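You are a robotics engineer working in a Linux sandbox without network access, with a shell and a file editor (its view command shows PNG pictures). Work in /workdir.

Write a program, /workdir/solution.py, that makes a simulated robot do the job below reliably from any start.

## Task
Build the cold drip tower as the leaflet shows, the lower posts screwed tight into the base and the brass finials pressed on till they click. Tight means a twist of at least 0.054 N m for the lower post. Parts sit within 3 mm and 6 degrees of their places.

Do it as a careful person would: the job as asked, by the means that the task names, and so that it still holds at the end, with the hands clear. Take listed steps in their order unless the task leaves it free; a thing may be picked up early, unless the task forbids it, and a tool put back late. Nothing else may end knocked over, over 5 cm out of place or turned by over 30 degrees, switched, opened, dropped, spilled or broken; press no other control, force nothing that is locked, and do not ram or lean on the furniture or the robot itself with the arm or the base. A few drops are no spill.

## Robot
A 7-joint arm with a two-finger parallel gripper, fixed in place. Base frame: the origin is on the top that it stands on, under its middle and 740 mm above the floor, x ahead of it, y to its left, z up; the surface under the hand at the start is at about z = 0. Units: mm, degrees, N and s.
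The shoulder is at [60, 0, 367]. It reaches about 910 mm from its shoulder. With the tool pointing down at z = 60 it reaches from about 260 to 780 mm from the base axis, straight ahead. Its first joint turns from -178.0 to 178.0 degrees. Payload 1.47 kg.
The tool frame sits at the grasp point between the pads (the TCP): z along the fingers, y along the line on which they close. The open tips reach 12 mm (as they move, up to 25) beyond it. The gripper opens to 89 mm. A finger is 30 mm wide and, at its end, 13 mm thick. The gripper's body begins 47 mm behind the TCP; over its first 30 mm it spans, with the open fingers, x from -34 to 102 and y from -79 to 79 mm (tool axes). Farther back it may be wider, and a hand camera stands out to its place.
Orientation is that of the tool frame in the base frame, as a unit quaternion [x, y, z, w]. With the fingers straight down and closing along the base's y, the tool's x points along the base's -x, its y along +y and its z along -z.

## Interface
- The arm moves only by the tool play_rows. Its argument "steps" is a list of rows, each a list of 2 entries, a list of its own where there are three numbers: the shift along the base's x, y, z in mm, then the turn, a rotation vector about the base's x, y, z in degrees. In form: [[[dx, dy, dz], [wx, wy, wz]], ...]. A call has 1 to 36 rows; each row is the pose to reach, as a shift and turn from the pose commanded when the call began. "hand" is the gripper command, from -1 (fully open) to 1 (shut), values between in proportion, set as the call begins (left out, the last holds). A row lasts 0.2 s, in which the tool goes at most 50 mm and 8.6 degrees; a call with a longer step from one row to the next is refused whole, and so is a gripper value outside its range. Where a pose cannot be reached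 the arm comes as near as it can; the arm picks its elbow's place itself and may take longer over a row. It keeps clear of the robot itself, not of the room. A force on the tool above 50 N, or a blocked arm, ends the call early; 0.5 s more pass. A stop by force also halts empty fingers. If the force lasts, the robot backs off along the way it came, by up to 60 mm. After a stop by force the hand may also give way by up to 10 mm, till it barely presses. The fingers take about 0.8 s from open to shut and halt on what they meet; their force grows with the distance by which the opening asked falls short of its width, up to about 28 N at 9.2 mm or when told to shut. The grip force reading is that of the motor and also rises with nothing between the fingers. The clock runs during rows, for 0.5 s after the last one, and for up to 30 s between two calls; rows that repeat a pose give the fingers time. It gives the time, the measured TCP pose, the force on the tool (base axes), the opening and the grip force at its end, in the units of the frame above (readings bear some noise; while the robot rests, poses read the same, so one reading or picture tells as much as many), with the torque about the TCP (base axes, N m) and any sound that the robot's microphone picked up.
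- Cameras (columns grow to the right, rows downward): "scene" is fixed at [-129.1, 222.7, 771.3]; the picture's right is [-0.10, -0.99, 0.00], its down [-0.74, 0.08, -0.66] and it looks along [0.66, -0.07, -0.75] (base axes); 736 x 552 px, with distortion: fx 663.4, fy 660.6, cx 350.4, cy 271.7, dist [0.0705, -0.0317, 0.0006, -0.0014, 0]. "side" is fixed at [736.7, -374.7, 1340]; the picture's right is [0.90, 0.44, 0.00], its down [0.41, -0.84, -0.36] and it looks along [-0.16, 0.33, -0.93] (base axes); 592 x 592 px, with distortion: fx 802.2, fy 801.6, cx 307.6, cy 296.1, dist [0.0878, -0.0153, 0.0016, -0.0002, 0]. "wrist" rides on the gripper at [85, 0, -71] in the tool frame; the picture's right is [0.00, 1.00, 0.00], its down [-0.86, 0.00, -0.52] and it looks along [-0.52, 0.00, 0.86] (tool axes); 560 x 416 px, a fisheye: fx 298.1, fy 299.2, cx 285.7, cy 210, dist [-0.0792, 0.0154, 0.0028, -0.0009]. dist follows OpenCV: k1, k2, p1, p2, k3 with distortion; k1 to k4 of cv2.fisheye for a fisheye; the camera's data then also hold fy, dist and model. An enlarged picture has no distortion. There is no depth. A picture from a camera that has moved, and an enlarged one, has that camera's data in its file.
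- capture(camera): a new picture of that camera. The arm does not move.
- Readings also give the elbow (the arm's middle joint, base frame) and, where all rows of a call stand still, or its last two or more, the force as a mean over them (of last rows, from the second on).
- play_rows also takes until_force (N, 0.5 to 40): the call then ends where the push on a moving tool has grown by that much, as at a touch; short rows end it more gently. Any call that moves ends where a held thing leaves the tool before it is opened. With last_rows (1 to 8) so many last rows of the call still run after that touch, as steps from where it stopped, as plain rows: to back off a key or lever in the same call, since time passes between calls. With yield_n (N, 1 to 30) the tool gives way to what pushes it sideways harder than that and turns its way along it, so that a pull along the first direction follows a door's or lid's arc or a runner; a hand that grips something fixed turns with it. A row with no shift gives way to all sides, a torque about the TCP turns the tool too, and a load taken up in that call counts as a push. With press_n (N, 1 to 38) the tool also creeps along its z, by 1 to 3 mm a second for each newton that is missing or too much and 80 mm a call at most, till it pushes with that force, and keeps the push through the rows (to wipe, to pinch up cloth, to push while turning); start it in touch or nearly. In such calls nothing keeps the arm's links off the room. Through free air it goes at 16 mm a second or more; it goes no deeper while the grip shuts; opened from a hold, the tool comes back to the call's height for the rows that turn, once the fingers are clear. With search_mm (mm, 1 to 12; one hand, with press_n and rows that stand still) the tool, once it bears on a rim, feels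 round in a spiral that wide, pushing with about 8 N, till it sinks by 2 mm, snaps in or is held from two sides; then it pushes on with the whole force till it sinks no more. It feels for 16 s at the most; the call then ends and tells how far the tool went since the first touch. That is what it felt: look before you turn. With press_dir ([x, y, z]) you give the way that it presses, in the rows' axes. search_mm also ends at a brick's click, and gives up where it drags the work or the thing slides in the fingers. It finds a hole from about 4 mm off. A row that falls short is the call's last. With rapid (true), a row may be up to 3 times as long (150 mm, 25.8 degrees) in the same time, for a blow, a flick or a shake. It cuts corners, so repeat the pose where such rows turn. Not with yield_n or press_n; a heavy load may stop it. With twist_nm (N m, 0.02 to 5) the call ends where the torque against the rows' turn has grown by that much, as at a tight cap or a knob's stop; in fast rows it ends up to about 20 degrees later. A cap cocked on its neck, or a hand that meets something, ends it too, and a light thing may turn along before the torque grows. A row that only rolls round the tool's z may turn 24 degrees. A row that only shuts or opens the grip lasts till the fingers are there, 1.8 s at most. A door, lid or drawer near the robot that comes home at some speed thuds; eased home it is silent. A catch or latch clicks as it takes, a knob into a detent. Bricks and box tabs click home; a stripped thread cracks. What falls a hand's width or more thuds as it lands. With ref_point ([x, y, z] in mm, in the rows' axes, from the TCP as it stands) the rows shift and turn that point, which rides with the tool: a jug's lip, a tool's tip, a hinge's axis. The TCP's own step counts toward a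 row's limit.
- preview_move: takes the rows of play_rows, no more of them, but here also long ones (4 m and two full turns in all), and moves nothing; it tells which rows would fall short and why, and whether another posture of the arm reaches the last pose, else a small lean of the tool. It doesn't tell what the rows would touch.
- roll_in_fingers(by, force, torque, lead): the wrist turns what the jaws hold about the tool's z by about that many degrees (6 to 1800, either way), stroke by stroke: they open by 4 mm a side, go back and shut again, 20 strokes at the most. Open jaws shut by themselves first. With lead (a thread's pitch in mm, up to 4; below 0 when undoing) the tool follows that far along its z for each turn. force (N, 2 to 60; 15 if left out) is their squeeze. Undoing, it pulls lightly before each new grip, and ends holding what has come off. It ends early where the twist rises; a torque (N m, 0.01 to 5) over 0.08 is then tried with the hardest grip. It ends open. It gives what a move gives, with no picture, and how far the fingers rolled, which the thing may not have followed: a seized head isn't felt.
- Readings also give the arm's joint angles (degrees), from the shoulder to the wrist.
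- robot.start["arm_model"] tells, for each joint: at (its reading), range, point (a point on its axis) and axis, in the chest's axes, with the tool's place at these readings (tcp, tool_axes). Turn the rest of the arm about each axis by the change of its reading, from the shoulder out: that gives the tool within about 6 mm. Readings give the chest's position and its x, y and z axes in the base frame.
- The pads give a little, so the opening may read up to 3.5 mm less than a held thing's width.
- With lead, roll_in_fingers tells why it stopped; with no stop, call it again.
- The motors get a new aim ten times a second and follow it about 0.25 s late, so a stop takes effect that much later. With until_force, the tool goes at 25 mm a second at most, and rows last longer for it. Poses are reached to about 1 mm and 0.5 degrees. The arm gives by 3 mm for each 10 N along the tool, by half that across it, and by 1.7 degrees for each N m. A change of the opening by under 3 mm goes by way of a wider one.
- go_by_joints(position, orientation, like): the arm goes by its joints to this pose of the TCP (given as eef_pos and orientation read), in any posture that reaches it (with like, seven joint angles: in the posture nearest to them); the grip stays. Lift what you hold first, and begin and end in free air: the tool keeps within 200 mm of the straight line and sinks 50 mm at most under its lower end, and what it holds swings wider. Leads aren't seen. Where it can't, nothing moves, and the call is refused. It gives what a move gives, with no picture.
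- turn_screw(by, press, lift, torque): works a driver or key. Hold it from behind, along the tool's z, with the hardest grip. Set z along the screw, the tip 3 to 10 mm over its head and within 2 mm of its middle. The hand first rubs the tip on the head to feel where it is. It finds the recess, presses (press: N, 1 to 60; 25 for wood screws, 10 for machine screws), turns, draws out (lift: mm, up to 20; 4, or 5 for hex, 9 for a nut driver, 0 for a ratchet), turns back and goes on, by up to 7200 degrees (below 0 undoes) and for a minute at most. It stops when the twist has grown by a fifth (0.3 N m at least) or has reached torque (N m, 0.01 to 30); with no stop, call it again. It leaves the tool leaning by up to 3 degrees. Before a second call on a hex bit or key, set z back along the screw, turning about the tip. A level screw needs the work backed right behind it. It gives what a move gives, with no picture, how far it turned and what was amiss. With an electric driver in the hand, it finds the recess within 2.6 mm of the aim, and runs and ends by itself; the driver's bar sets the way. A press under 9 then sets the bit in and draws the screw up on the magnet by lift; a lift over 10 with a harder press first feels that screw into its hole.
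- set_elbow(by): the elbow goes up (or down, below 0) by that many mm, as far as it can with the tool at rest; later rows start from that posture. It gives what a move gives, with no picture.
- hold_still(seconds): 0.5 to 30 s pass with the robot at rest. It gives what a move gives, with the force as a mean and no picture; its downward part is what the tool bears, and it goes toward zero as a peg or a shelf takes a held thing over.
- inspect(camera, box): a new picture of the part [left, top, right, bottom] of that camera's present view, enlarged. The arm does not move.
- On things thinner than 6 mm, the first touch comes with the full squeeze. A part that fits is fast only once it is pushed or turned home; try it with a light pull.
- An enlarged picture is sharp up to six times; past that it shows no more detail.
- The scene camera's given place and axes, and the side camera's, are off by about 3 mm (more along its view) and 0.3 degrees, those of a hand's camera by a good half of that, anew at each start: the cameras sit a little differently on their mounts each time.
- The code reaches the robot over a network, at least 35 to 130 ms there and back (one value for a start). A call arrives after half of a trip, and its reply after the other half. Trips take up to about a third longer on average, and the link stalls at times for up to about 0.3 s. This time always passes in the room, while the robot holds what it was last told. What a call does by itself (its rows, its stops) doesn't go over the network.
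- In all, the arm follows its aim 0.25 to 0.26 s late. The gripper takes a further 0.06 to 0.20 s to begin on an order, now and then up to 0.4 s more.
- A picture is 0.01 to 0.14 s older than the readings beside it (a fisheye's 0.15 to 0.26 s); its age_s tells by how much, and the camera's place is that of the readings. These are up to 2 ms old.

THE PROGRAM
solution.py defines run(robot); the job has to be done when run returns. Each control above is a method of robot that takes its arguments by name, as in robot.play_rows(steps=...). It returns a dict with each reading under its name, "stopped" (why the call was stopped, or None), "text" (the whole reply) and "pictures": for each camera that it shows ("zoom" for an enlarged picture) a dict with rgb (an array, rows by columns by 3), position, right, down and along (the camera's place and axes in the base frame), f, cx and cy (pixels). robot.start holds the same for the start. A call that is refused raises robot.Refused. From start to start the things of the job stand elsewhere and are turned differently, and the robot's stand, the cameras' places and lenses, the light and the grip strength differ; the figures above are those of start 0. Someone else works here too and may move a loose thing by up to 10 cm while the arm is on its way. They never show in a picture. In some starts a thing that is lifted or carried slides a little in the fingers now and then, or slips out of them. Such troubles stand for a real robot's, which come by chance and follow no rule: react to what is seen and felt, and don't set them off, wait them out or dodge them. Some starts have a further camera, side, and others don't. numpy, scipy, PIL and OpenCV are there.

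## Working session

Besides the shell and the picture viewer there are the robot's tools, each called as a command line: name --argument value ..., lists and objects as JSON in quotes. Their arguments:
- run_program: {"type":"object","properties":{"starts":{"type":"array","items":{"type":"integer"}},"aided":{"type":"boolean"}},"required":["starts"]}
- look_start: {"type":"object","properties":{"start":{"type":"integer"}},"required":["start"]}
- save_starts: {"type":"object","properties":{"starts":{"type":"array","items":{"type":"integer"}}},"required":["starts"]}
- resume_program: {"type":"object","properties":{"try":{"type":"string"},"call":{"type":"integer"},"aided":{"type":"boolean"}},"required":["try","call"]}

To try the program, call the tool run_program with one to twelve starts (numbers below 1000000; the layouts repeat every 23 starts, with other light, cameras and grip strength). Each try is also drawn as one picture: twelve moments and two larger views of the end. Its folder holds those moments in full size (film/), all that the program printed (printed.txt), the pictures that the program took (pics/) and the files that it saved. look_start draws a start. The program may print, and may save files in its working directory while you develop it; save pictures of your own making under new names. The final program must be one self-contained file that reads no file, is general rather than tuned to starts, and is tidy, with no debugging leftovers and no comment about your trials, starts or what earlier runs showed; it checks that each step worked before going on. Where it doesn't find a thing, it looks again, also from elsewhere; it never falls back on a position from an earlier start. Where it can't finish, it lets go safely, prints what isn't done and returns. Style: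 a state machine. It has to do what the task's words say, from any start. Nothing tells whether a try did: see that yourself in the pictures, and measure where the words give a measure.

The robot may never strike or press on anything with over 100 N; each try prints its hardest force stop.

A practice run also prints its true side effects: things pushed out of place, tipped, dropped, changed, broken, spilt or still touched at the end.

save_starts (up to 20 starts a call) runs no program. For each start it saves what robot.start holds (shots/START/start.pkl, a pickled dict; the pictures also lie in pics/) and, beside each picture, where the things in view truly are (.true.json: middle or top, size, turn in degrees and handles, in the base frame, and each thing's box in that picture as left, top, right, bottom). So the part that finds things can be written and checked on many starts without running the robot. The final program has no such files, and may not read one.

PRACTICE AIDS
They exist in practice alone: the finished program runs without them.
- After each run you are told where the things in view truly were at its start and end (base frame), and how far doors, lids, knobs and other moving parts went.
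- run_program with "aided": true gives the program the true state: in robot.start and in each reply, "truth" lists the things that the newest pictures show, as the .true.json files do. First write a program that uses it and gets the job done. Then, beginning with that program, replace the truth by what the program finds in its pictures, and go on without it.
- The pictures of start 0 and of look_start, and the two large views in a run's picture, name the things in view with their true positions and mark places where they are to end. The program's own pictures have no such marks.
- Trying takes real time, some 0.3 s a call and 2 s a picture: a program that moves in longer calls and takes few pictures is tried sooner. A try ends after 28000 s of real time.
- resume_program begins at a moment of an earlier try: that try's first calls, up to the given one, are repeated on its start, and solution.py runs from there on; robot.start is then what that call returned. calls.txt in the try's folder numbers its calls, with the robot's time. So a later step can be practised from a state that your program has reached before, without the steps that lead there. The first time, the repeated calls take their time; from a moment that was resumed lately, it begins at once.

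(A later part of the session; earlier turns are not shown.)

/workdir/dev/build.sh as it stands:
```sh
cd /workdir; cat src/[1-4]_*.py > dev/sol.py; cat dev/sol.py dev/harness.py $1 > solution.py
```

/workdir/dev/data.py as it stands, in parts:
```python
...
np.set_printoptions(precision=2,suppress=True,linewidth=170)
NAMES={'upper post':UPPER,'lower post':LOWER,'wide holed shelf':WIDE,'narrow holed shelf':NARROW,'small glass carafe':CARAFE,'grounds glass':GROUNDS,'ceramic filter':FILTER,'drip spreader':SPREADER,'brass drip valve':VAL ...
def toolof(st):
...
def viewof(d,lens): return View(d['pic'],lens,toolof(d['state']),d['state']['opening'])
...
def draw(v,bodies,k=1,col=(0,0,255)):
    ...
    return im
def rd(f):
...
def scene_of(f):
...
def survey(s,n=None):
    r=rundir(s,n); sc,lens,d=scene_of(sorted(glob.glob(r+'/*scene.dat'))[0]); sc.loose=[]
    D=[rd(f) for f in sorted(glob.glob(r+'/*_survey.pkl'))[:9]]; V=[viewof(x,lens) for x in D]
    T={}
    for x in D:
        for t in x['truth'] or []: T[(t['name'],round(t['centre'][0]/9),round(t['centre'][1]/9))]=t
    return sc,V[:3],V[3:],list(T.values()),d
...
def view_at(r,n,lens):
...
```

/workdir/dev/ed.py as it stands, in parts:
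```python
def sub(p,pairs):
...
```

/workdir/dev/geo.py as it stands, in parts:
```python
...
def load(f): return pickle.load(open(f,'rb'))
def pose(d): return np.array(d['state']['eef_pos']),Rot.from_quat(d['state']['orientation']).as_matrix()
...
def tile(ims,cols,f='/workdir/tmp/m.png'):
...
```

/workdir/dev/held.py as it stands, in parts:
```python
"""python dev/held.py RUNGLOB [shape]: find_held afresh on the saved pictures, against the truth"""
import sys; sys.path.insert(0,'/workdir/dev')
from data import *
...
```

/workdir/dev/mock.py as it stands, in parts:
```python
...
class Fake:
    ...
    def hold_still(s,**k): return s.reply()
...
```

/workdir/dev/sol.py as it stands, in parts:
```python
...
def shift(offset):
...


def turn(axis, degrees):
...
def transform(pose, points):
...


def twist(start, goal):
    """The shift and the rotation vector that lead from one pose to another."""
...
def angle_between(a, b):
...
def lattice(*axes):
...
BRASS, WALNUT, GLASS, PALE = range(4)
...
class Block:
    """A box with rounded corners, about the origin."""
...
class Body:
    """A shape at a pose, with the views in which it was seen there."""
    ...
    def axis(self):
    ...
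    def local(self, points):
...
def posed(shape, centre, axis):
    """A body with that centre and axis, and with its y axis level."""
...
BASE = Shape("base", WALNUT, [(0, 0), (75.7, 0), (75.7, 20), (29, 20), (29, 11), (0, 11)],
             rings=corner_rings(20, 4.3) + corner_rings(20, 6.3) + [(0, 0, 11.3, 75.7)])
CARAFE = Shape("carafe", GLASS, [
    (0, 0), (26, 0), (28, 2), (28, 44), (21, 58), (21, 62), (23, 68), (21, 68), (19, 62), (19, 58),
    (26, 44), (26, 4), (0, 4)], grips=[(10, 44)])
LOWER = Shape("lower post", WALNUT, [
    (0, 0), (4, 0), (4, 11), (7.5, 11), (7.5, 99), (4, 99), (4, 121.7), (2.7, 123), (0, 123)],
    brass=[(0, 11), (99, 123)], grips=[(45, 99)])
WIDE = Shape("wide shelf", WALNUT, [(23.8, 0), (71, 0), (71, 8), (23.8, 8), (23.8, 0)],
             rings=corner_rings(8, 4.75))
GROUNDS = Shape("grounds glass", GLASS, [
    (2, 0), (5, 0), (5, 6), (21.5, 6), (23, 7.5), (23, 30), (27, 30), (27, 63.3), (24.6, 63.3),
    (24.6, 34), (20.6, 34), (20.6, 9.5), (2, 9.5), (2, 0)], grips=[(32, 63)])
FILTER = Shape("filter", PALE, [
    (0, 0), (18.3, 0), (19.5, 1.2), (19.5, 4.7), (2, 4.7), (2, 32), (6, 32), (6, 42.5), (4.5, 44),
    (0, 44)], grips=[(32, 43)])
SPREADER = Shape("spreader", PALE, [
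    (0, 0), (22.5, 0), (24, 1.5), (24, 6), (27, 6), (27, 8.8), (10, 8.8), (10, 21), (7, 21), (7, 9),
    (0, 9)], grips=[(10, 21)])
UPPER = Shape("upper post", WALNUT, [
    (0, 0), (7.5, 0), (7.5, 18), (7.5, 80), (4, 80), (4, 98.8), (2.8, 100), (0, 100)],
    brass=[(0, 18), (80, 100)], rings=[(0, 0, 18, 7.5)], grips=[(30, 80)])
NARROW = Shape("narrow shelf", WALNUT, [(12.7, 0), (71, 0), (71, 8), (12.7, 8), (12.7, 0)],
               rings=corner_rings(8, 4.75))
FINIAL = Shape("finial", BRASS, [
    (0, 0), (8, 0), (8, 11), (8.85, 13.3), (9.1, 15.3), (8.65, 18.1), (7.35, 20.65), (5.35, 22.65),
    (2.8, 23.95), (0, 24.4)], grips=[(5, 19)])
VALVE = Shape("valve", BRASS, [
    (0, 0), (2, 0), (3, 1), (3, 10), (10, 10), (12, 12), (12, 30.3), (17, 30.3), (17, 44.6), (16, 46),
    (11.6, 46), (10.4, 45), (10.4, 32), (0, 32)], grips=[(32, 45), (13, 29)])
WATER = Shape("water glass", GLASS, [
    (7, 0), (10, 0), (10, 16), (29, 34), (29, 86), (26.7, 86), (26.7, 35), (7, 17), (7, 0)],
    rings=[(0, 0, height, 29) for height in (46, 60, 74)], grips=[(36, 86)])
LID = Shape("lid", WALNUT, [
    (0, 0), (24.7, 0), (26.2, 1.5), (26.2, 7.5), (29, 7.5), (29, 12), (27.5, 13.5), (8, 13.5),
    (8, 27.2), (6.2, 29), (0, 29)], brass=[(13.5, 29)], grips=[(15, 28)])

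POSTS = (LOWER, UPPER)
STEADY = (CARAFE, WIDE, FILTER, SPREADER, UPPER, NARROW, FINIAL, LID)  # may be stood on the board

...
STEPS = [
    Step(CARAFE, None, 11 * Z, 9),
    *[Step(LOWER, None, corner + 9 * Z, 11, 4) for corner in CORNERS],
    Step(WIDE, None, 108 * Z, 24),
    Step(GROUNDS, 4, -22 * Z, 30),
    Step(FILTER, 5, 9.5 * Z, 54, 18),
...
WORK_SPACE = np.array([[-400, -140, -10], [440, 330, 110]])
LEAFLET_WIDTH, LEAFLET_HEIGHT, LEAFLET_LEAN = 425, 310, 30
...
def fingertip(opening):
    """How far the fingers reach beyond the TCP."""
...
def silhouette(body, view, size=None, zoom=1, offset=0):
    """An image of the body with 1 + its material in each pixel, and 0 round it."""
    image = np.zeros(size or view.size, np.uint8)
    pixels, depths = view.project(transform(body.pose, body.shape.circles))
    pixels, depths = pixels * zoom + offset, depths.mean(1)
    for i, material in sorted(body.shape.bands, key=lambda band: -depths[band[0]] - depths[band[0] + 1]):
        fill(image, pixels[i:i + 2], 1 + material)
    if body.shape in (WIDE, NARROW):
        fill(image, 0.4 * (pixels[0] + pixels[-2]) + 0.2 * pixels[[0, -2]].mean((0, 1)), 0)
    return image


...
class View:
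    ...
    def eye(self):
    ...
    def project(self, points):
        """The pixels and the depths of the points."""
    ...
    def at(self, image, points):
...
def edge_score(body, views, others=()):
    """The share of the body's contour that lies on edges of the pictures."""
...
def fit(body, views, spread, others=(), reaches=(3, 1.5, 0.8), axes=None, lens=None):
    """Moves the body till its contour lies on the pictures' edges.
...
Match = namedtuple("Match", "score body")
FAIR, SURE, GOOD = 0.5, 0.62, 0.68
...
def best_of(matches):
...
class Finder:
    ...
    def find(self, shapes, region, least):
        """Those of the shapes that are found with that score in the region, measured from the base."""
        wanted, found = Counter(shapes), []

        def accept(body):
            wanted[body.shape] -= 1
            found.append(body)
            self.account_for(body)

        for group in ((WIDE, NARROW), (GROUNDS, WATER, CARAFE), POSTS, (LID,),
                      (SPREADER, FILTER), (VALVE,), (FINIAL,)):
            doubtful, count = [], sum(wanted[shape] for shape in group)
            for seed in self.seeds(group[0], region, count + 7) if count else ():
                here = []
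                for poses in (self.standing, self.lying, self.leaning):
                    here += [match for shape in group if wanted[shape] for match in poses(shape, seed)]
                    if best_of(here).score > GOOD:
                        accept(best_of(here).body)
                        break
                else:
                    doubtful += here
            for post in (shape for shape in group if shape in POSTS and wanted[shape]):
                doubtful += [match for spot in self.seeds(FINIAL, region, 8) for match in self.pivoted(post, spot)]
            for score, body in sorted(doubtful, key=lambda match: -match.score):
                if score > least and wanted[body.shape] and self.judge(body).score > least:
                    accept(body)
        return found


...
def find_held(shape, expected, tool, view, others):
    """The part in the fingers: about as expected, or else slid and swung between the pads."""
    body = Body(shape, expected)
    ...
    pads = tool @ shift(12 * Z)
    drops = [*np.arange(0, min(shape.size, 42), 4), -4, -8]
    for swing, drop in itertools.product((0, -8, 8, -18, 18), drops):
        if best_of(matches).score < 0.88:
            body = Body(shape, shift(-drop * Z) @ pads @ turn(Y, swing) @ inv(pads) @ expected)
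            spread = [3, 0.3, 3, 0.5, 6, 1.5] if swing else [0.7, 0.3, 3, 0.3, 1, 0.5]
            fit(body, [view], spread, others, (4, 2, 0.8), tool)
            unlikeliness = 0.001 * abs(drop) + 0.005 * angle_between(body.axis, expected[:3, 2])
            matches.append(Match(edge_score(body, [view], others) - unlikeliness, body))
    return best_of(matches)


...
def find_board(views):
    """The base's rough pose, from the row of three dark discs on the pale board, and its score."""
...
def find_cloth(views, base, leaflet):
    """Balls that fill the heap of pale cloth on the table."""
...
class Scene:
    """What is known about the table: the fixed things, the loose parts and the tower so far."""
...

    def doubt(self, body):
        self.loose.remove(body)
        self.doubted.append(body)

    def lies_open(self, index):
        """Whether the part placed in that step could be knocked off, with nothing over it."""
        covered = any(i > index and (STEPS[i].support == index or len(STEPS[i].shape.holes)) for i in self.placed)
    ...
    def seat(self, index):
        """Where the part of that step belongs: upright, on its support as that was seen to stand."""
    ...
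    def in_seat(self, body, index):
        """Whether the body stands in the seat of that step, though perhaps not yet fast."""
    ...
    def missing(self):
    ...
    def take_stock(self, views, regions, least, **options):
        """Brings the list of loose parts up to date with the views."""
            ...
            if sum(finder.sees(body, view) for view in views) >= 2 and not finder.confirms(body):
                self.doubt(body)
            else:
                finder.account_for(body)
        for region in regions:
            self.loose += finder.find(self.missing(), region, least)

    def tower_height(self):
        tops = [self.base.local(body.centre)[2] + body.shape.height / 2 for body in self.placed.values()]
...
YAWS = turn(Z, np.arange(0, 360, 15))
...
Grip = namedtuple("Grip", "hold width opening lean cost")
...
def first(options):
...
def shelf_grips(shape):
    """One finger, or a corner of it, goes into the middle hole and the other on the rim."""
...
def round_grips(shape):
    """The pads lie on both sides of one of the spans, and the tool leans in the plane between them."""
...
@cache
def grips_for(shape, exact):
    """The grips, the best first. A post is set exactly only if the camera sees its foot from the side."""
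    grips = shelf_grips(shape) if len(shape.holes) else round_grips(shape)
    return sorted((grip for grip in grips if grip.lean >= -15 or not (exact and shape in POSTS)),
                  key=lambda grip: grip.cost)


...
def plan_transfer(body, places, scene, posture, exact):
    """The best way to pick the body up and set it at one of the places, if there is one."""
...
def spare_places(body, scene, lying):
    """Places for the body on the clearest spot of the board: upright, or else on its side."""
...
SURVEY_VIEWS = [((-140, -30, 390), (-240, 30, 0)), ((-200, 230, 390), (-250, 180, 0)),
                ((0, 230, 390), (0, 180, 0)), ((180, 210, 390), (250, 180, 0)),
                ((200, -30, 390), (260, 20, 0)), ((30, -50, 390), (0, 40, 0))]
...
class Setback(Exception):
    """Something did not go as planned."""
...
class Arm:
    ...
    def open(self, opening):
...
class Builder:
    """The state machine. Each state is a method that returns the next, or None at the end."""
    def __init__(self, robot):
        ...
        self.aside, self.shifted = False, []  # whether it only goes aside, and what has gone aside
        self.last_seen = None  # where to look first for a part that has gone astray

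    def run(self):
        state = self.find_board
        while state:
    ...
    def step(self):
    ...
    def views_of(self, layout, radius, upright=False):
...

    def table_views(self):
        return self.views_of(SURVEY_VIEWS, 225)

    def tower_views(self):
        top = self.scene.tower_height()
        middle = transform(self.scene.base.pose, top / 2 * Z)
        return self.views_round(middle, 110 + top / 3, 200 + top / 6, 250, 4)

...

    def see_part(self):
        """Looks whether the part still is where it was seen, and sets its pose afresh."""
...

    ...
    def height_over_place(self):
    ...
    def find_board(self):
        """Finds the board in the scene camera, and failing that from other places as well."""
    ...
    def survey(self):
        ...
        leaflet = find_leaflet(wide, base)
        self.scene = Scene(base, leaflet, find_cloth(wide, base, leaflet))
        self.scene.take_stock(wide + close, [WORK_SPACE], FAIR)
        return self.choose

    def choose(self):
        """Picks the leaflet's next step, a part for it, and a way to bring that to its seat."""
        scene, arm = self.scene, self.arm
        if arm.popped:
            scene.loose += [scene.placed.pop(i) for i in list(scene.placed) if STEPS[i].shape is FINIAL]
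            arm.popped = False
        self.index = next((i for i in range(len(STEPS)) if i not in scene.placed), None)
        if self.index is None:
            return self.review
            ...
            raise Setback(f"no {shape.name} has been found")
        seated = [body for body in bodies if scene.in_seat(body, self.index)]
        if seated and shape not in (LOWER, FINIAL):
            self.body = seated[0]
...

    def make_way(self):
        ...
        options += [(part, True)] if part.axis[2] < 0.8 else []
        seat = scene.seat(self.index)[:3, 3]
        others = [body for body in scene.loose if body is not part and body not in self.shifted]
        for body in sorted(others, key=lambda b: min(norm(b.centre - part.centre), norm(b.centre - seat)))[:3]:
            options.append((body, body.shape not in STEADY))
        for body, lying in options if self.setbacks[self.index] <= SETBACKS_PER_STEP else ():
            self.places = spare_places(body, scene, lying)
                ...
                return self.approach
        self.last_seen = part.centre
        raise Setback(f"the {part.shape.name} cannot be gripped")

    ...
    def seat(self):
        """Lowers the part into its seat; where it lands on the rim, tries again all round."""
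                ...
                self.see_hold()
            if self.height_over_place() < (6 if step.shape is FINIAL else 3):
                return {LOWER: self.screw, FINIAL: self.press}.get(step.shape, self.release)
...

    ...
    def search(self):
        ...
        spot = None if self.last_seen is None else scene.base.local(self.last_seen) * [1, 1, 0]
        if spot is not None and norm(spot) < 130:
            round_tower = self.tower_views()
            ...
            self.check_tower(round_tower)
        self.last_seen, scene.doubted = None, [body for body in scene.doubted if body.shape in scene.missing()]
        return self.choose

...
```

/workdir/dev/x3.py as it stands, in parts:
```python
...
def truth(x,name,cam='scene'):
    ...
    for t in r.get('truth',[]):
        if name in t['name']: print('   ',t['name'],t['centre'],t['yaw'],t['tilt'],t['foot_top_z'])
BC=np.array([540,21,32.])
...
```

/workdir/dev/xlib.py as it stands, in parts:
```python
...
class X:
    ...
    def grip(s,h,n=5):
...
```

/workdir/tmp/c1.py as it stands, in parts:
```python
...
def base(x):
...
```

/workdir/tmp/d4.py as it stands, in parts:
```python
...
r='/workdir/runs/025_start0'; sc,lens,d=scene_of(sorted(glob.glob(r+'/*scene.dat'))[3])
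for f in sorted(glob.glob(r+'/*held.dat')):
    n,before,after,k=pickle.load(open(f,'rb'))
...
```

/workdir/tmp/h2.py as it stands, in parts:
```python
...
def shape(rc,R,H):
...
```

View /workdir/tmp/m.png

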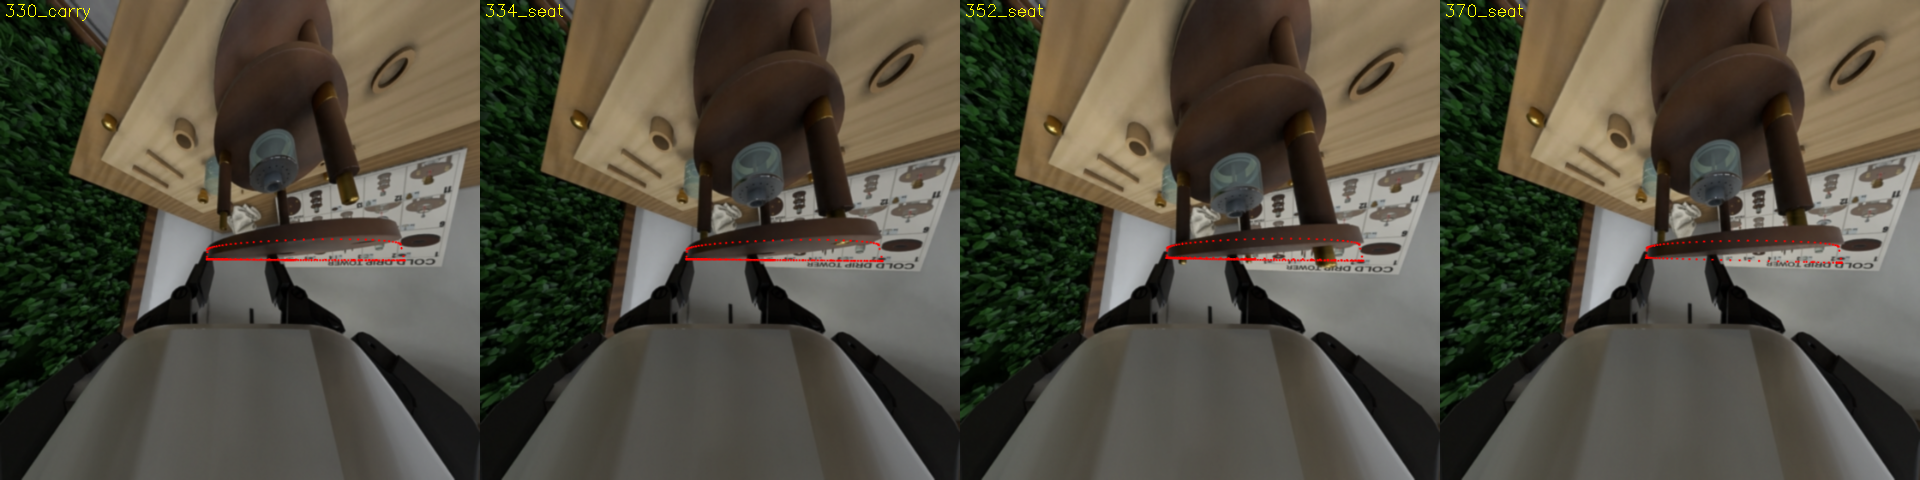

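```bash
cd /workdir; export OMP_NUM_THREADS=1; cat dev/held.py; cat > tmp/e.py <<'E'
import sys; sys.path.insert(0,'/workdir/dev')
from data import *
ims=[]
for r in sorted(glob.glob('/workdir/runs/036*')):
    sc,lens,d=scene_of(sorted(glob.glob(r+'/*scene.dat'),key=num)[0])
    for f in sorted(glob.glob(r+'/*held.dat'),key=num):
        n,before,after,k=pickle.load(open(f,'rb'))
        if n in('narrow shelf',) and glob.glob(r+'/%03d_carry.pkl'%k):
            v,x=view_at(r,k,lens); t=[t for t in x['truth'] if t['name']=='narrow holed shelf']
            b0,b=Body(NARROW,before),Body(NARROW,after); T=toolof(x['state'])
            if t: print(r[-2:],k,'true-exp',(t[0]['centre']-b0.centre).round(1),'true-fit',(t[0]['centre']-b.centre).round(1),'tilt true',t[0]['tilt'],'fit %.1f'%angle_between(b.axis,Z),t[0]['foot_top_z'],'o',x['state']['opening'],(inv(T)@before)[:3,3].round())
            im=draw(v,[b]); u=v.project(b.centre)[0].astype(int); h=im.shape[0]//5; y=np.clip(u[1],h,im.shape[0]-h)
            im=cv2.resize(im[y-h:y+h],(640,256)); cv2.putText(im,r[-2:],(4,16),0,.55,(0,255,255),1); ims.append(im)
tile(ims[:12],3)
E
python tmp/e.py
```

```text
"""python dev/held.py RUNGLOB [shape]: find_held afresh on the saved pictures, against the truth"""
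import sys; sys.path.insert(0,'/workdir/dev')
from data import *
INV={v.name:k for k,v in NAMES.items()}; E=[]
for r in sorted(glob.glob('/workdir/runs/'+sys.argv[1])):
    for g in sorted(glob.glob(r+'/*_held.dat'),key=num):
        name,expected,old,n=pickle.load(open(g,'rb'))
        if len(sys.argv)>2 and sys.argv[2] not in name: continue
        sc,lens,_=scene_at(r,n); v,d=view_at(r,n,lens); shape=BYNAME[name]
        c=[t for t in d['truth'] or [] if t['name']==INV[name]]; e=Body(shape,expected)
        t=min(c,key=lambda t:norm(np.array(t['centre'])-e.centre),default=None)
        if t is None or norm(t['centre']-e.centre)>45: continue
        s,b=find_held(shape,expected,toolof(d['state']),v,[sc.base,*sc.placed.values()]); o=Body(shape,old)
        err=[norm(x.centre-t['centre']) for x in (e,o,b)]; tilt=[abs(angle_between(x.axis,Z)-t['tilt']) for x in (e,o,b)]; E.append(err+tilt)
        if max(err[1:])>2.2 or max(tilt[1:])>2.2 or s<CLOSE_SCORE[shape.material]+.05: print(r[-7:],n,name,'%.2f'%s,'err exp/old/new',np.round(err,1),'tilt',np.round(tilt,1))
print(len(E),np.median(E,0),np.percentile(E,90,0))
44 297 true-exp [ 0.6 -0.5 -2.2] true-fit [ 0.7 -0.   1.3] tilt true 3 fit 2.3 [242.0, 258.0] o 58.7 [ 16. -41.  22.]
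45 314 true-exp [-1.  -0.3 -3.2] true-fit [-0.9 -0.2 -3.8] tilt true 4 fit 3.6 [240.0, 259.0] o 58.0 [16. 41. 22.]
46 300 true-exp [ 1.3  0.1 -0.6] true-fit [ 0.4 -0.3  1.2] tilt true 2 fit 1.7 [244.0, 259.0] o 58.7 [ 17. -41.  22.]
47 339 true-exp [ 1.1 -0.2  0.3] true-fit [1.2 2.  0.3] tilt true 1 fit 1.0 [246.0, 258.0] o 58.8 [ 18. -41.  23.]
51 313 true-exp [ 0.2 -0.6 -2.6] true-fit [0.1 0.2 0.4] tilt true 3 fit 2.7 [242.0, 260.0] o 58.0 [17. 41. 21.]
53 342 true-exp [-0.3  0.2 -2.3] true-fit [0.3 0.7 2.4] tilt true 3 fit 1.5 [243.0, 260.0] o 58.0 [-16. -41.  22.]
54 330 true-exp [-0.   0.7 -3.3] true-fit [-1.6  0.2 -3.6] tilt true 4 fit 3.8 [240.0, 259.0] o 58.0 [17. 41. 21.]
54 405 true-exp [ 2.6 -4.  -0. ] true-fit [ 2.3 -3.1  0.6] tilt true 50 fit 50.5 [23.0, 180.0] o 58.0 [14. 41. 23.]
54 459 true-exp [ 2.  -0.1 -2.6] true-fit [1.8 0.1 1.7] tilt true 3 fit 3.4 [242.0, 259.0] o 58.2 [16. 41. 23.]
55 308 true-exp [-0.4  0.3 -3.9] true-fit [ 0.1 -0.3 -3.1] tilt true 4 fit 0.7 [241.0, 259.0] o 58.0 [16. 41. 21.]
57 344 true-exp [ 0.2 -1.  -3.2] true-fit [-0.5 -1.1  1.7] tilt true 3 fit 1.8 [241.0, 259.0] o 58.4 [-16.  41.  22.]
58 294 true-exp [ 1.2 -1.  -3.7] true-fit [ 0.8 -0.9  1.1] tilt true 4 fit 3.4 [241.0, 258.0] o 59.0 [-16.  41.  21.]
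59 349 true-exp [ 0.5 -0.4  0.9] true-fit [-0.5 -0.7  1. ] tilt true 1 fit 0.1 [248.0, 259.0] o 59.3 [-17. -41.  22.]
60 326 true-exp [ 0.2 -0.3 -3.7] true-fit [0.3 0.2 2.2] tilt true 4 fit 2.8 [239.0, 259.0] o 58.1 [-16.  41.  21.]
```

View /workdir/tmp/m.png

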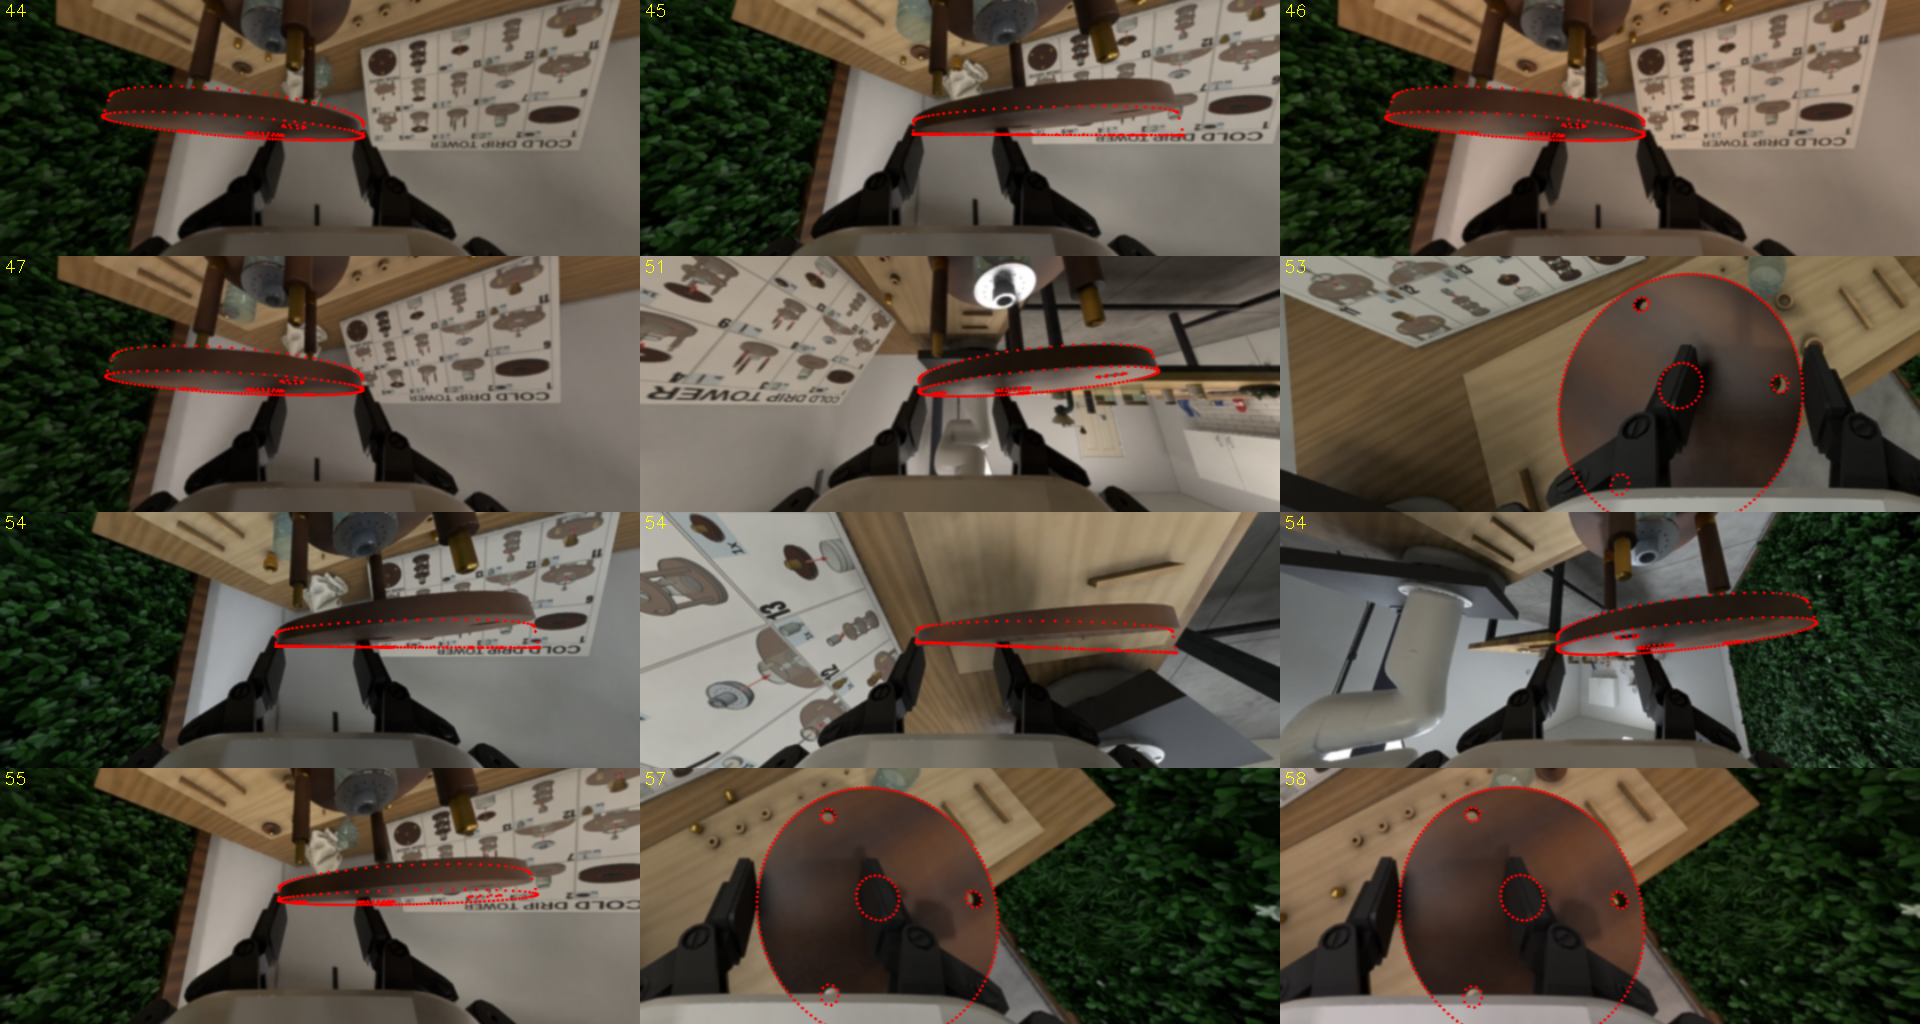

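```bash
cd /workdir; export OMP_NUM_THREADS=1; cat > tmp/f.py <<'E'
import sys; sys.path.insert(0,'/workdir/dev')
from data import *
for run in ('036_start54','036_start46','036_start59'):
    r='/workdir/runs/'+run; sc,lens,d=scene_of(sorted(glob.glob(r+'/*scene.dat'),key=num)[0])
    V=[viewof(rd(f),lens) for f in sorted(glob.glob(r+'/*_survey.pkl'))[:9]]
    G=lattice(np.arange(-440,480,20),np.arange(-130,340,30),[0])[:,:,0]
    n=sum(v.at(v.free,transform(sc.base.pose,G))>.9 for v in V)
    print(run,[sc.base.local(v.eye).round().tolist() for v in V[3:]])
    for j in range(G.shape[1])[::-1]: print('%4d'%G[0,j,1],''.join(str(k) for k in n[:,j]))
E
python tmp/f.py; cat dev/ed.py
```

```text
036_start54 [[-141.0, -46.0, 389.0], [-204.0, 211.0, 389.0], [-6.0, 216.0, 390.0], [175.0, 199.0, 390.0], [198.0, -40.0, 389.0], [28.0, -62.0, 390.0]]
 320 2222222222333333323332233344444333333322222222
 290 2222222234433333343334333334444444333333222222
 260 2222222244444444444344333333444444443333222222
 230 2222223344444444444433333333344444444442222222
 200 2222233344444444444444443443344444444443222222
 170 2222333344444445555555544555444444444433222222
 140 2233222233355555555555677665444444444432222222
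 110 2222222233355555555568987766444444444422222222
  80 2222222233355555556666889866544444444322222222
  50 2222222333445555577766688877754444444222222222
  20 2222222334444556777766678887765544443222222222
 -10 2222222344444456777766677777755554442222222222
 -40 2112222333444556677776676677755555432222222222
 -70 1112222322334555677766666655655555511222222222
-100 1111222222223345556666566554445544311122222222
-130 1111122222222233345665554334333433111112222221
036_start46 [[-157.0, -31.0, 390.0], [-217.0, 229.0, 390.0], [-17.0, 230.0, 389.0], [164.0, 210.0, 389.0], [185.0, -29.0, 389.0], [14.0, -49.0, 389.0]]
 320 2222222233333333333333433444444433333322222222
 290 2222222344433333343344433344444444333332222222
 260 2222223344444444445444433334444444444332222222
 230 2222233344444444444434444343444444444432222222
 200 2223333344444444445554434443444444444433222222
 170 2233333434444445555555444554444444444432222222
 140 2222222333345555555666855554444444444322222222
 110 2222222333555555567788976665544444444322222222
  80 2222222333555555677777988777555555443222222222
  50 2222222334455555777777888877555555443222222222
  20 2222222444445556777777878777555554432222222222
 -10 2222223334444467666777876777555544422222222222
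 -40 2222223333344556666677766677655444322222222222
 -70 2222222222234544666667566556444444112222222222
-100 2222222222233434446655565444244432111122222221
-130 1111111222233433334455443333224331111122222211
036_start59 [[-131.0, -30.0, 395.0], [-196.0, 230.0, 395.0], [3.0, 233.0, 396.0], [183.0, 217.0, 396.0], [207.0, -23.0, 395.0], [39.0, -47.0, 395.0]]
 320 2222222333344444432222433333333343333222222222
 290 2222233333344444444333322333333344333322222222
 260 2223333333444444444433322233333344433333222222
 230 2222222222344444444443344553333344444333332222
 200 2222222223334444455555555554444444444433332222
 170 2222222233355555555556655566654444444444322222
 140 2222222233445555555566677666654444444444322222
 110 2222222344445555555677799666655444444443332222
  80 2222222444445555667777799877655444444433322222
  50 2222223334444555677767789887765544444333222222
  20 1222222223444456676666688977765544443332222222
 -10 1222222222244456676666778777765544433222222222
 -40 1222222222222555676666776677755443432222222222
 -70 1122222222223455566666544557744443222222222222
-100 1222222222334445557655444444544443122222222221
-130 2222233333222223345553333344544421122222221111
def sub(p,pairs):
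    p='/workdir/'+p; s=open(p).read()
    for a,b in pairs:
        assert s.count(a)==1,(p,a,s.count(a))
        s=s.replace(a,b)
    open(p,'w').write(s)
G,V,P,M='src/1_geometry.py','src/2_vision.py','src/3_planning.py','src/4_machine.py'
```

```bash
cd /workdir; export OMP_NUM_THREADS=1; cp -r src tmp/src_036; cat > tmp/ed1.py <<'E'
import sys; sys.path.insert(0,'/workdir/dev')
from ed import *
sub(G,[("""    (2.8, 23.95), (0, 24.4)], grips=[(5, 19)])
""","""    (2.8, 23.95), (0, 24.4)], grips=[(5, 19)])
"""),
("""POSTS = (LOWER, UPPER)
""","""POSTS, SHELVES = (LOWER, UPPER), (WIDE, NARROW)
""")])
sub(V,[("""    if body.shape in (WIDE, NARROW):""","""    if body.shape in SHELVES:"""),
("""        for group in ((WIDE, NARROW), (GROUNDS, WATER, CARAFE), POSTS, (LID,),
                      (SPREADER, FILTER), (VALVE,), (FINIAL,)):""",
"""        for group in (SHELVES, (GROUNDS, WATER, CARAFE), POSTS, (LID,), (SPREADER, FILTER), (VALVE,), (FINIAL,)):"""),
("""    \"\"\"The part in the fingers: about as expected, or else slid and swung between the pads.\"\"\"""",
"""    \"\"\"The part in the fingers: about as expected, or else slid, swung or sagging between the pads.\"\"\""""),
("""    drops = [*np.arange(0, min(shape.size, 42), 4), -4, -8]
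    for swing, drop in itertools.product((0, -8, 8, -18, 18), drops):
        if best_of(matches).score < 0.88:
            body = Body(shape, shift(-drop * Z) @ pads @ turn(Y, swing) @ inv(pads) @ expected)
            spread = [3, 0.3, 3, 0.5, 6, 1.5] if swing else [0.7, 0.3, 3, 0.3, 1, 0.5]
            fit(body, [view], spread, others, (4, 2, 0.8), tool)
            unlikeliness = 0.001 * abs(drop) + 0.005 * angle_between(body.axis, expected[:3, 2])
            matches.append(Match(edge_score(body, [view], others) - unlikeliness, body))
""","""    if shape in SHELVES:
        hinge = transform(inv(tool) @ shift(tool[:3, 3]), np.cross(tool[:3, 1], expected[:3, 2]))
        slips = [(turn(hinge, sag), 0, [1, 0.5, 1, 1.5, 2, 1.5]) for sag in (2, -2, 4, -4, 6.5, -6.5)]
    else:
        slips = [(turn(Y, swing), drop, [3, 0.3, 3, 0.5, 6, 1.5] if swing else [0.7, 0.3, 3, 0.3, 1, 0.5])
                 for swing in (0, -8, 8, -18, 18) for drop in [*np.arange(0, min(shape.size, 42), 4), -4, -8]]
    for swing, drop, spread in slips:
        if best_of(matches).score < 0.88:
            body = Body(shape, shift(-drop * Z) @ pads @ swing @ inv(pads) @ expected)
            fit(body, [view], spread, others, (4, 2, 0.8), tool)
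            unlikeliness = 0.001 * abs(drop) + 0.005 * angle_between(body.axis, expected[:3, 2])
            matches.append(Match(edge_score(body, [view], others) - unlikeliness, body))
"""),
("""            self.loose += finder.find(self.missing(), region, least)
""","""            self.loose += finder.find(self.missing(), region, least)
        self.doubted = [body for body in self.doubted if body.shape in self.missing()]
""")])
sub(P,[("""@cache
def grips_for(shape, exact):
    \"\"\"The grips, the best first. A post is set exactly only if the camera sees its foot from the side.\"\"\"
    grips = shelf_grips(shape) if len(shape.holes) else round_grips(shape)
""","""def ball_grips():
    \"\"\"The fingertips hold the finial by its ball alone, with one of them higher than the other.\"\"\"
    radius, height = FINIAL.outline[np.argmax(FINIAL.outline[:, 0])]
    for roll, lean, aside in itertools.product((-12, 12, -22, 22), range(-30, 31, 15), (0, -9, 9)):
        tool = (shift(height * Z) @ turn(X, roll) @ turn(Y, 180 + lean)
                @ shift([-aside, 0, 4 - fingertip(2 * radius)]))
        yield Grip(inv(tool), 2 * radius, 2 * radius + 9, lean, 4 + abs(roll) / 12 + abs(aside) / 18)


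@cache
def grips_for(shape, exact):
    \"\"\"The grips, the best first. A post is set exactly only if the camera sees its foot from the side.\"\"\"
    grips = list(shelf_grips(shape) if shape in SHELVES else round_grips(shape))
    grips += ball_grips() if shape is FINIAL and not exact else ()
""")])
sub(M,[("""        self.last_seen = None  # where to look first for a part that has gone astray
""","""        self.last_seen = None  # where to look first for a part that has gone astray
        self.glimpsed = []  # the small parts that seem to lie askew, but have been seen only from afar
        self.sweeps = Counter()  # how often all the table has been looked at in each step
"""),
("""    def table_views(self):
        return self.views_of(SURVEY_VIEWS, 225)
""","""    def table_views(self):
        \"\"\"Views of all the table; each further time in a step they are taken from other places.\"\"\"
        before = self.sweeps[self.index]
        self.sweeps[self.index] += 1
        aside = transform(turn(Z, 137 * (before - 1)), -80 * min(before, 1) * Y)
        return self.views_of(np.add(SURVEY_VIEWS, [aside, aside / 2]), 225)
"""),
("""        self.scene = Scene(base, leaflet, find_cloth(wide, base, leaflet))
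        self.scene.take_stock(wide + close, [WORK_SPACE], FAIR)
        return self.choose
""","""        scene = self.scene = Scene(base, leaflet, find_cloth(wide, base, leaflet))
        scene.take_stock(wide + close, [WORK_SPACE], FAIR)
        if scene.missing():
            scene.take_stock(wide + close + self.table_views(), [WORK_SPACE], FAIR)
        self.glimpsed = [body for body in scene.loose if body.shape.material == BRASS and body.axis[2] < 0.9998]
        return self.choose
"""),
("""        seated = [body for body in bodies if scene.in_seat(body, self.index)]
""","""        unsure = first(body for body in bodies if body in self.glimpsed)
        if unsure:
            self.doubt(unsure)
            return self.search
        seated = [body for body in bodies if scene.in_seat(body, self.index)]
"""),
("""    def see_part(self):""","""    def doubt(self, body):
        \"\"\"Notes that the body has to be found afresh.\"\"\"
        self.scene.doubt(body)
        self.last_seen = body.centre

    def see_part(self):"""),
("""        seat = scene.seat(self.index)[:3, 3]
        others = [body for body in scene.loose if body is not part and body not in self.shifted]
        for body in sorted(others, key=lambda b: min(norm(b.centre - part.centre), norm(b.centre - seat)))[:3]:
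            options.append((body, body.shape not in STEADY))
""","""        ends = np.array([part.centre, scene.seat(self.index)[:3, 3]])
        gaps = {body: norm(ends - body.centre, axis=1).min() - body.shape.size - part.shape.size
                for body in scene.loose if body is not part and body not in self.shifted}
        options += [(body, body.shape not in STEADY) for body in sorted(gaps, key=gaps.get)[:3] if gaps[body] < 90]
"""),
("""        self.last_seen = part.centre
        raise Setback(f"the {part.shape.name} cannot be gripped")""","""        self.doubt(part)
        raise Setback(f"the {part.shape.name} cannot be gripped")"""),
("""            if self.height_over_place() < (6 if step.shape is FINIAL else 3):""",
"""            if self.height_over_place() < {FINIAL: 6, WIDE: 8, NARROW: 8}.get(step.shape, 3):"""),
("""        self.last_seen, scene.doubted = None, [body for body in scene.doubted if body.shape in scene.missing()]
""","""        self.last_seen = None
""")])
E
python tmp/ed1.py; sh dev/build.sh; python dev/held.py '036*' shelf; grep -n "len(.*holes)" src/*.py
```

```text
start45 314 narrow shelf 0.75 err exp/old/new [3.4 3.9 1.8] tilt [4.  0.4 0. ]
start45 318 narrow shelf 0.79 err exp/old/new [ 4.1 10.9  1.2] tilt [3.9 0.7 0. ]
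start45 336 narrow shelf 0.50 err exp/old/new [10.4  1.7 10.2] tilt [1.6 0.  1.7]
start47 339 narrow shelf 0.93 err exp/old/new [1.1 2.3 2.3] tilt [0.7 0.  0. ]
start53 342 narrow shelf 0.91 err exp/old/new [2.3 2.5 1.3] tilt [2.9 1.5 0.5]
start54 330 narrow shelf 0.78 err exp/old/new [3.3 3.9 2.2] tilt [3.8 0.2 0.1]
start54 334 narrow shelf 0.61 err exp/old/new [4.5 4.7 4.7] tilt [4.8 4.7 4.7]
start54 352 narrow shelf 0.77 err exp/old/new [4.8 4.3 1.4] tilt [3.4 2.9 0.4]
start54 370 narrow shelf 0.77 err exp/old/new [4.  4.4 1.9] tilt [3.4 2.8 0.1]
start54 388 narrow shelf 0.80 err exp/old/new [3.9 5.7 2.9] tilt [4.5 4.1 0.1]
start54 400 narrow shelf 0.53 err exp/old/new [5.1 4.9 9.2] tilt [5.9 5.8 1.3]
start54 405 narrow shelf 0.70 err exp/old/new [4.8 3.9 1.6] tilt [0.  0.5 0.1]
start54 459 narrow shelf 0.78 err exp/old/new [3.3 2.4 2.2] tilt [2.9 0.4 0.6]
start55 308 narrow shelf 0.77 err exp/old/new [3.9 3.1 0.9] tilt [3.8 3.3 0.1]
start59 150 wide shelf 0.27 err exp/old/new [33.5  4.4 33.3] tilt [0.4 0.4 0.4]
start60 326 narrow shelf 0.92 err exp/old/new [3.8 2.2 1.5] tilt [3.7 1.2 0.2]
40 [2.1  1.55 1.34 0.76 0.4  0.2 ] [4.79 4.46 3.12 3.88 2.93 0.66]
src/1_geometry.py:146:        if len(self.holes) and len(inside):
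src/2_vision.py:365:            if len(shape.holes):
src/2_vision.py:400:            if score > self.gate and (body.axis[2] > 0 or not len(shape.holes)):
src/2_vision.py:640:        covered = any(i > index and (STEPS[i].support == index or len(STEPS[i].shape.holes)) for i in self.placed)
src/2_vision.py:654:        lean = angle_between(body.axis * np.sign(body.axis[2]) if len(body.shape.holes) else body.axis, Z)
src/3_planning.py:161:        holds = inv(tools) @ body.pose if len(body.shape.holes) else grip.hold[None]
src/3_planning.py:203:    return pose @ (YAWS[::8] if len(shape.holes) else YAWS)
```

```bash
cd /workdir; export OMP_NUM_THREADS=1; cat > tmp/ed2.py <<'E'
import sys; sys.path.insert(0,'/workdir/dev')
from ed import *
sub(V,[("""transform(inv(tool) @ shift(tool[:3, 3]), np.cross(tool[:3, 1], expected[:3, 2]))""","""np.cross(Y, expected[:3, 2] @ tool[:3, :3])"""),
("""            if len(shape.holes):
                fit(""","""            if shape in SHELVES:
                fit("""),
("""or not len(shape.holes)):""","""or shape not in SHELVES):"""),
("""or len(STEPS[i].shape.holes)) for""","""or STEPS[i].shape in SHELVES) for"""),
("""if len(body.shape.holes) else body.axis, Z)""","""if body.shape in SHELVES else body.axis, Z)""")])
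sub(P,[("if len(body.shape.holes) else grip","if body.shape in SHELVES else grip"),("if len(shape.holes) else YAWS","if shape in SHELVES else YAWS")])
sub(M,[("""        unsure = first(body for body in bodies if body in self.glimpsed)
        if unsure:
            self.doubt(unsure)
            return self.search
""",""),
("""        scene, arm = self.scene, self.arm
        if arm.popped:""","""        scene, arm = self.scene, self.arm
        unsure = first(body for body in scene.loose if body in self.glimpsed)
        if unsure:
            self.doubt(unsure)
            return self.search
        if arm.popped:"""),
("""        if spot is not None and norm(spot) < 130:""","""        if spot is not None and norm(spot) < 130 and scene.placed:"""),
("""            scene.doubt(body)
            raise Setback(f"the {body.shape.name} is not where""","""            self.doubt(body)
            raise Setback(f"the {body.shape.name} is not where"""),
("""                scene.doubt(body)
                raise Setback(f"the {body.shape.name} does not sit""","""                self.doubt(body)
                raise Setback(f"the {body.shape.name} does not sit"""),
])
E
python tmp/ed2.py; sh dev/build.sh; cat > tmp/c.py <<'E'
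import sys; sys.path.insert(0,'/workdir/dev')
from data import *
r='/workdir/runs/036_start54'
sc,lens,d=scene_of(r+'/511_scene.dat')
f=[b for b in sc.loose if b.shape is FINIAL][0]; print(f.centre,sc.base.local(f.centre),twist(np.eye(4),sc.base.pose))
for c in ((501,-624,12.2),(500,-624,12.2),(500,-623,11),(501,-625,13)):
    b=posed(FINIAL,np.array(c),Z); sc.loose=[x for x in sc.loose if x.shape is not FINIAL]+[b]
    t=time.process_time(); p=plan_transfer(b,spare_places(b,sc,False),sc,d['posture'],False)
    print(c,p and (p.cost,p.grip.lean,p.grip.cost,p.hold[:3,3],p.hold[:3,2],p.hover.posture.round(),(b.pose@inv(p.hold))[:3,:3].round(2).tolist()),time.process_time()-t)
E
python tmp/c.py; cat dev/h_ref.py; head -3 runs/036_start54/calls.txt; grep -n "^51[01] \|^ *51[01]\b" runs/036_start54/calls.txt | cut -c1-200; grep -n "^   51[01] " runs/036_start54/log.txt | cut -c1-100
```

```text
[ 499.21 -624.26   13.7 ] [ 255.44 -108.83    3.06] [ 395.83 -366.57   11.02    0.08    0.03  -45.06]
(501, -624, 12.2) (np.float64(10.036337391038536), 15, 5.5, array([-12.87,   3.18,  35.42]), array([ 0.25, -0.21, -0.94]), array([-54.,  55.,  -5.,  73.,  17.,  35.,   8.]), [[0.2, -0.94, 0.26], [-0.95, -0.25, -0.2], [0.25, -0.21, -0.94]]) 30.051855537999998
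(500, -624, 12.2) (np.float64(10.011000525350466), 15, 5.5, array([-12.87,   3.18,  35.42]), array([ 0.25, -0.21, -0.94]), array([-54.,  55.,  -4.,  74.,  17.,  35.,   8.]), [[0.2, -0.94, 0.26], [-0.95, -0.25, -0.2], [0.25, -0.21, -0.94]]) 31.436436607
(500, -623, 11) (np.float64(10.717014620779805), 0, 5.833333333333333, array([ 0.  ,  5.73, 35.15]), array([-0.  , -0.37, -0.93]), array([-67.,  56.,  10.,  72.,  13.,  38.,  33.]), [[-0.26, -0.9, 0.36], [-0.97, 0.24, -0.1], [-0.0, -0.37, -0.93]]) 14.792676263000004
(501, -625, 13) (np.float64(7.0039422503545214), 30, np.float64(2.707777777777778), array([-17.25,   0.  ,  36.25]), array([ 0.5 ,  0.  , -0.87]), array([-77.,  55.,  22.,  80.,  12.,  28., -62.]), [[0.84, -0.26, 0.48], [-0.22, -0.97, -0.13], [0.5, -0.0, -0.87]]) 8.619938742000002
def HOOK(robot):
    log('cwd', _os.getcwd())
    if abs(robot.start['eef_pos'][0] - 354.6) > .2 or abs(robot.start['eef_pos'][1] - 383.3) > .2: return Builder(robot).run()
    arm = Arm(robot); rng = np.random.default_rng(1); sc = Scene(Body(BASE, shift([540, 21, 12]))); obs = sc.obstacles(); n = 0
    while n < 220:
        p = np.array([rng.uniform(150, 620), rng.uniform(-450, 150), rng.uniform(190, 400)])
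        T = frame(p, transform(turn(Z, rng.uniform(0, 360)) @ turn(Y, 180 - rng.uniform(10, 92)), Z)) @ turn(Z, rng.uniform(0, 360))
        if tool_costs(T[None], hand_balls(88), obs, 20)[0] == np.inf: continue
        S = stances_for(T, obs, arm.posture)
        if not S or (S[0].posture[3] < 150 and abs(S[0].posture[5] - 40) < 70 and rng.random() < .8): continue
        R = plan_route(arm.posture, S[0], hand_balls(88), obs, False)
        if not R or len(R) > 2: continue
        for st, rows in R:
            n += 1; q0 = arm.posture
            try:
                arm.travel([(st, rows)]); log('OK', rows, q0.round().tolist(), st.posture.round().tolist(), arm.posture.round().tolist(), _P.t)
            except Setback as e:
                log('NO', rows, q0.round().tolist(), st.posture.round().tolist(), e); break
1 0.2 s inspect
2 6.3 s go_by_joints
3 7.7 s hold_still
510:510 1330.7 s hold_still
511:511 1330.8 s inspect
637:   511 1331 inspect {'box': [249, 134, 326, 211]} [314.0, -335.9, 346.7] o 26.4 F [0.3, 0.5, -0.
```

```bash
cd /workdir; cat > dev/h_resume.py <<'E'
# ---- test hook: goes on from a saved scene ----
MAX_T = 6000
def resumed(robot, f):
    d = _pk.load(open(f, 'rb')); N = {s.shape.name: s.shape for s in STEPS}
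    start = dict(robot.hold_still(seconds=0.5)); start['pictures'] = {c: robot.capture(camera=c)['pictures'][c] for c in ('wrist', 'scene')}
    robot.start = start; b = Builder(robot); b.arm.lens.mount, b.arm.lens.board_colour, b.arm.camera = d['mount'], d['colour'], d['camera']
    sc = b.scene = Scene(Body(BASE, d['base']), d['leaflet'] @ shift(-np.array([0, 30, (LEAFLET_HEIGHT - 5) / 2])), [Body(Block((0, 0, 0), r), p) for r, p in d['cloth']])
    sc.loose = [Body(N[n], p) for n, p in d['loose']]; sc.placed = {i: Body(STEPS[i].shape, p) for i, p in d['placed'].items()}
    b.find_board = lambda: b.choose; b.find_board.__name__ = 'find_board'
    return b
E
cat > tmp/hook.py <<'E'
def HOOK(robot):
    b = resumed(robot, '/workdir/runs/036_start54/511_scene.dat')
    b.glimpsed = [x for x in b.scene.loose if x.shape is FINIAL]
    b.run()
E
sh dev/build.sh "dev/h_resume.py tmp/hook.py"
```

```text
(no output)
```

resume_program --try "036_start54" --call 511 --aided true

```text
start 54: the program ran to its end; ended at 1644 s after 151 calls; force stops 0; side effects: none; picture: runs/037_start54/film.png
truly, at the start (base frame, mm): upper post middle [543.0, -270.0, 62.0], turned -45.0 degrees; upper post middle [578.0, -305.0, 62.0], turned -45.0 degrees; upper post middle [614.0, -341.0, 62.0], turned -45.0 degrees; wide holed shelf middle [185.0, -169.0, 30.0], turned -45.0 degrees; narrow holed shelf middle [595.0, -579.0, 30.0], turned -45.0 degrees; small glass carafe middle [297.0, -245.0, 46.0], turned -74.0 degrees; grounds glass middle [362.0, 48.0, 27.0], turned 76.0 degrees; ceramic filter middle [392.0, -62.0, 34.0], turned -68.0 degrees; drip spreader middle [257.0, -23.0, 23.0], turned 160.0 degrees; brass drip valve middle [639.0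, -467.0, 35.0], turned 25.0 degrees; water glass middle [513.0, -426.0, 55.0], turned 53.0 degrees; walnut tower lid middle [706.0, -385.0, 27.0], turned -64.0 degrees; lower post middle [423.0, -150.0, 76.0], turned -45.0 degrees; brass finial middle [574.0, -235.0, 24.0], turned -58.0 degrees; lower post middle [458.0, -185.0, 76.0], turned -45.0 degrees; brass finial middle [501.0, -624.0, 12.0], turned 59.0 degrees
truly, at the end (base frame, mm): upper post middle [437.0, -327.0, 179.0], turned -42.0 degrees; upper post middle [340.0, -352.0, 178.0], turned -59.0 degrees; upper post middle [411.0, -424.0, 178.0], turned -90.0 degrees; wide holed shelf middle [396.0, -368.0, 124.0], turned -45.0 degrees; narrow holed shelf middle [396.0, -368.0, 212.0], turned -165.0 degrees; small glass carafe middle [396.0, -367.0, 57.0], turned -90.0 degrees; grounds glass middle [395.0, -368.0, 130.0], turned 36.0 degrees; ceramic filter middle [396.0, -367.0, 130.0], turned -86.0 degrees; drip spreader middle [396.0, -368.0, 166.0], turned 131.0 degrees; brass drip valve middle [396.0, -368.0, 209.0], turned 17.0 degrees; water glass middle [396.0, -369.0, 261.0], turned 40.0 degrees; walnut tower lid middle [396.0, -368.0, 312.0], turned -79.0 degrees; lower post middle [411.0, -423.0, 83.0], turned -44.0 degrees; brass finial middle [437.0, -327.0, 229.0], turned -87.0 degrees; lower post middle [340.0, -352.0, 83.0], turned -28.0 degrees; brass finial middle [411.0, -424.0, 229.0], turned 92.0 degrees
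The tower is built.
sim 1644 real 458 cpu 106
```

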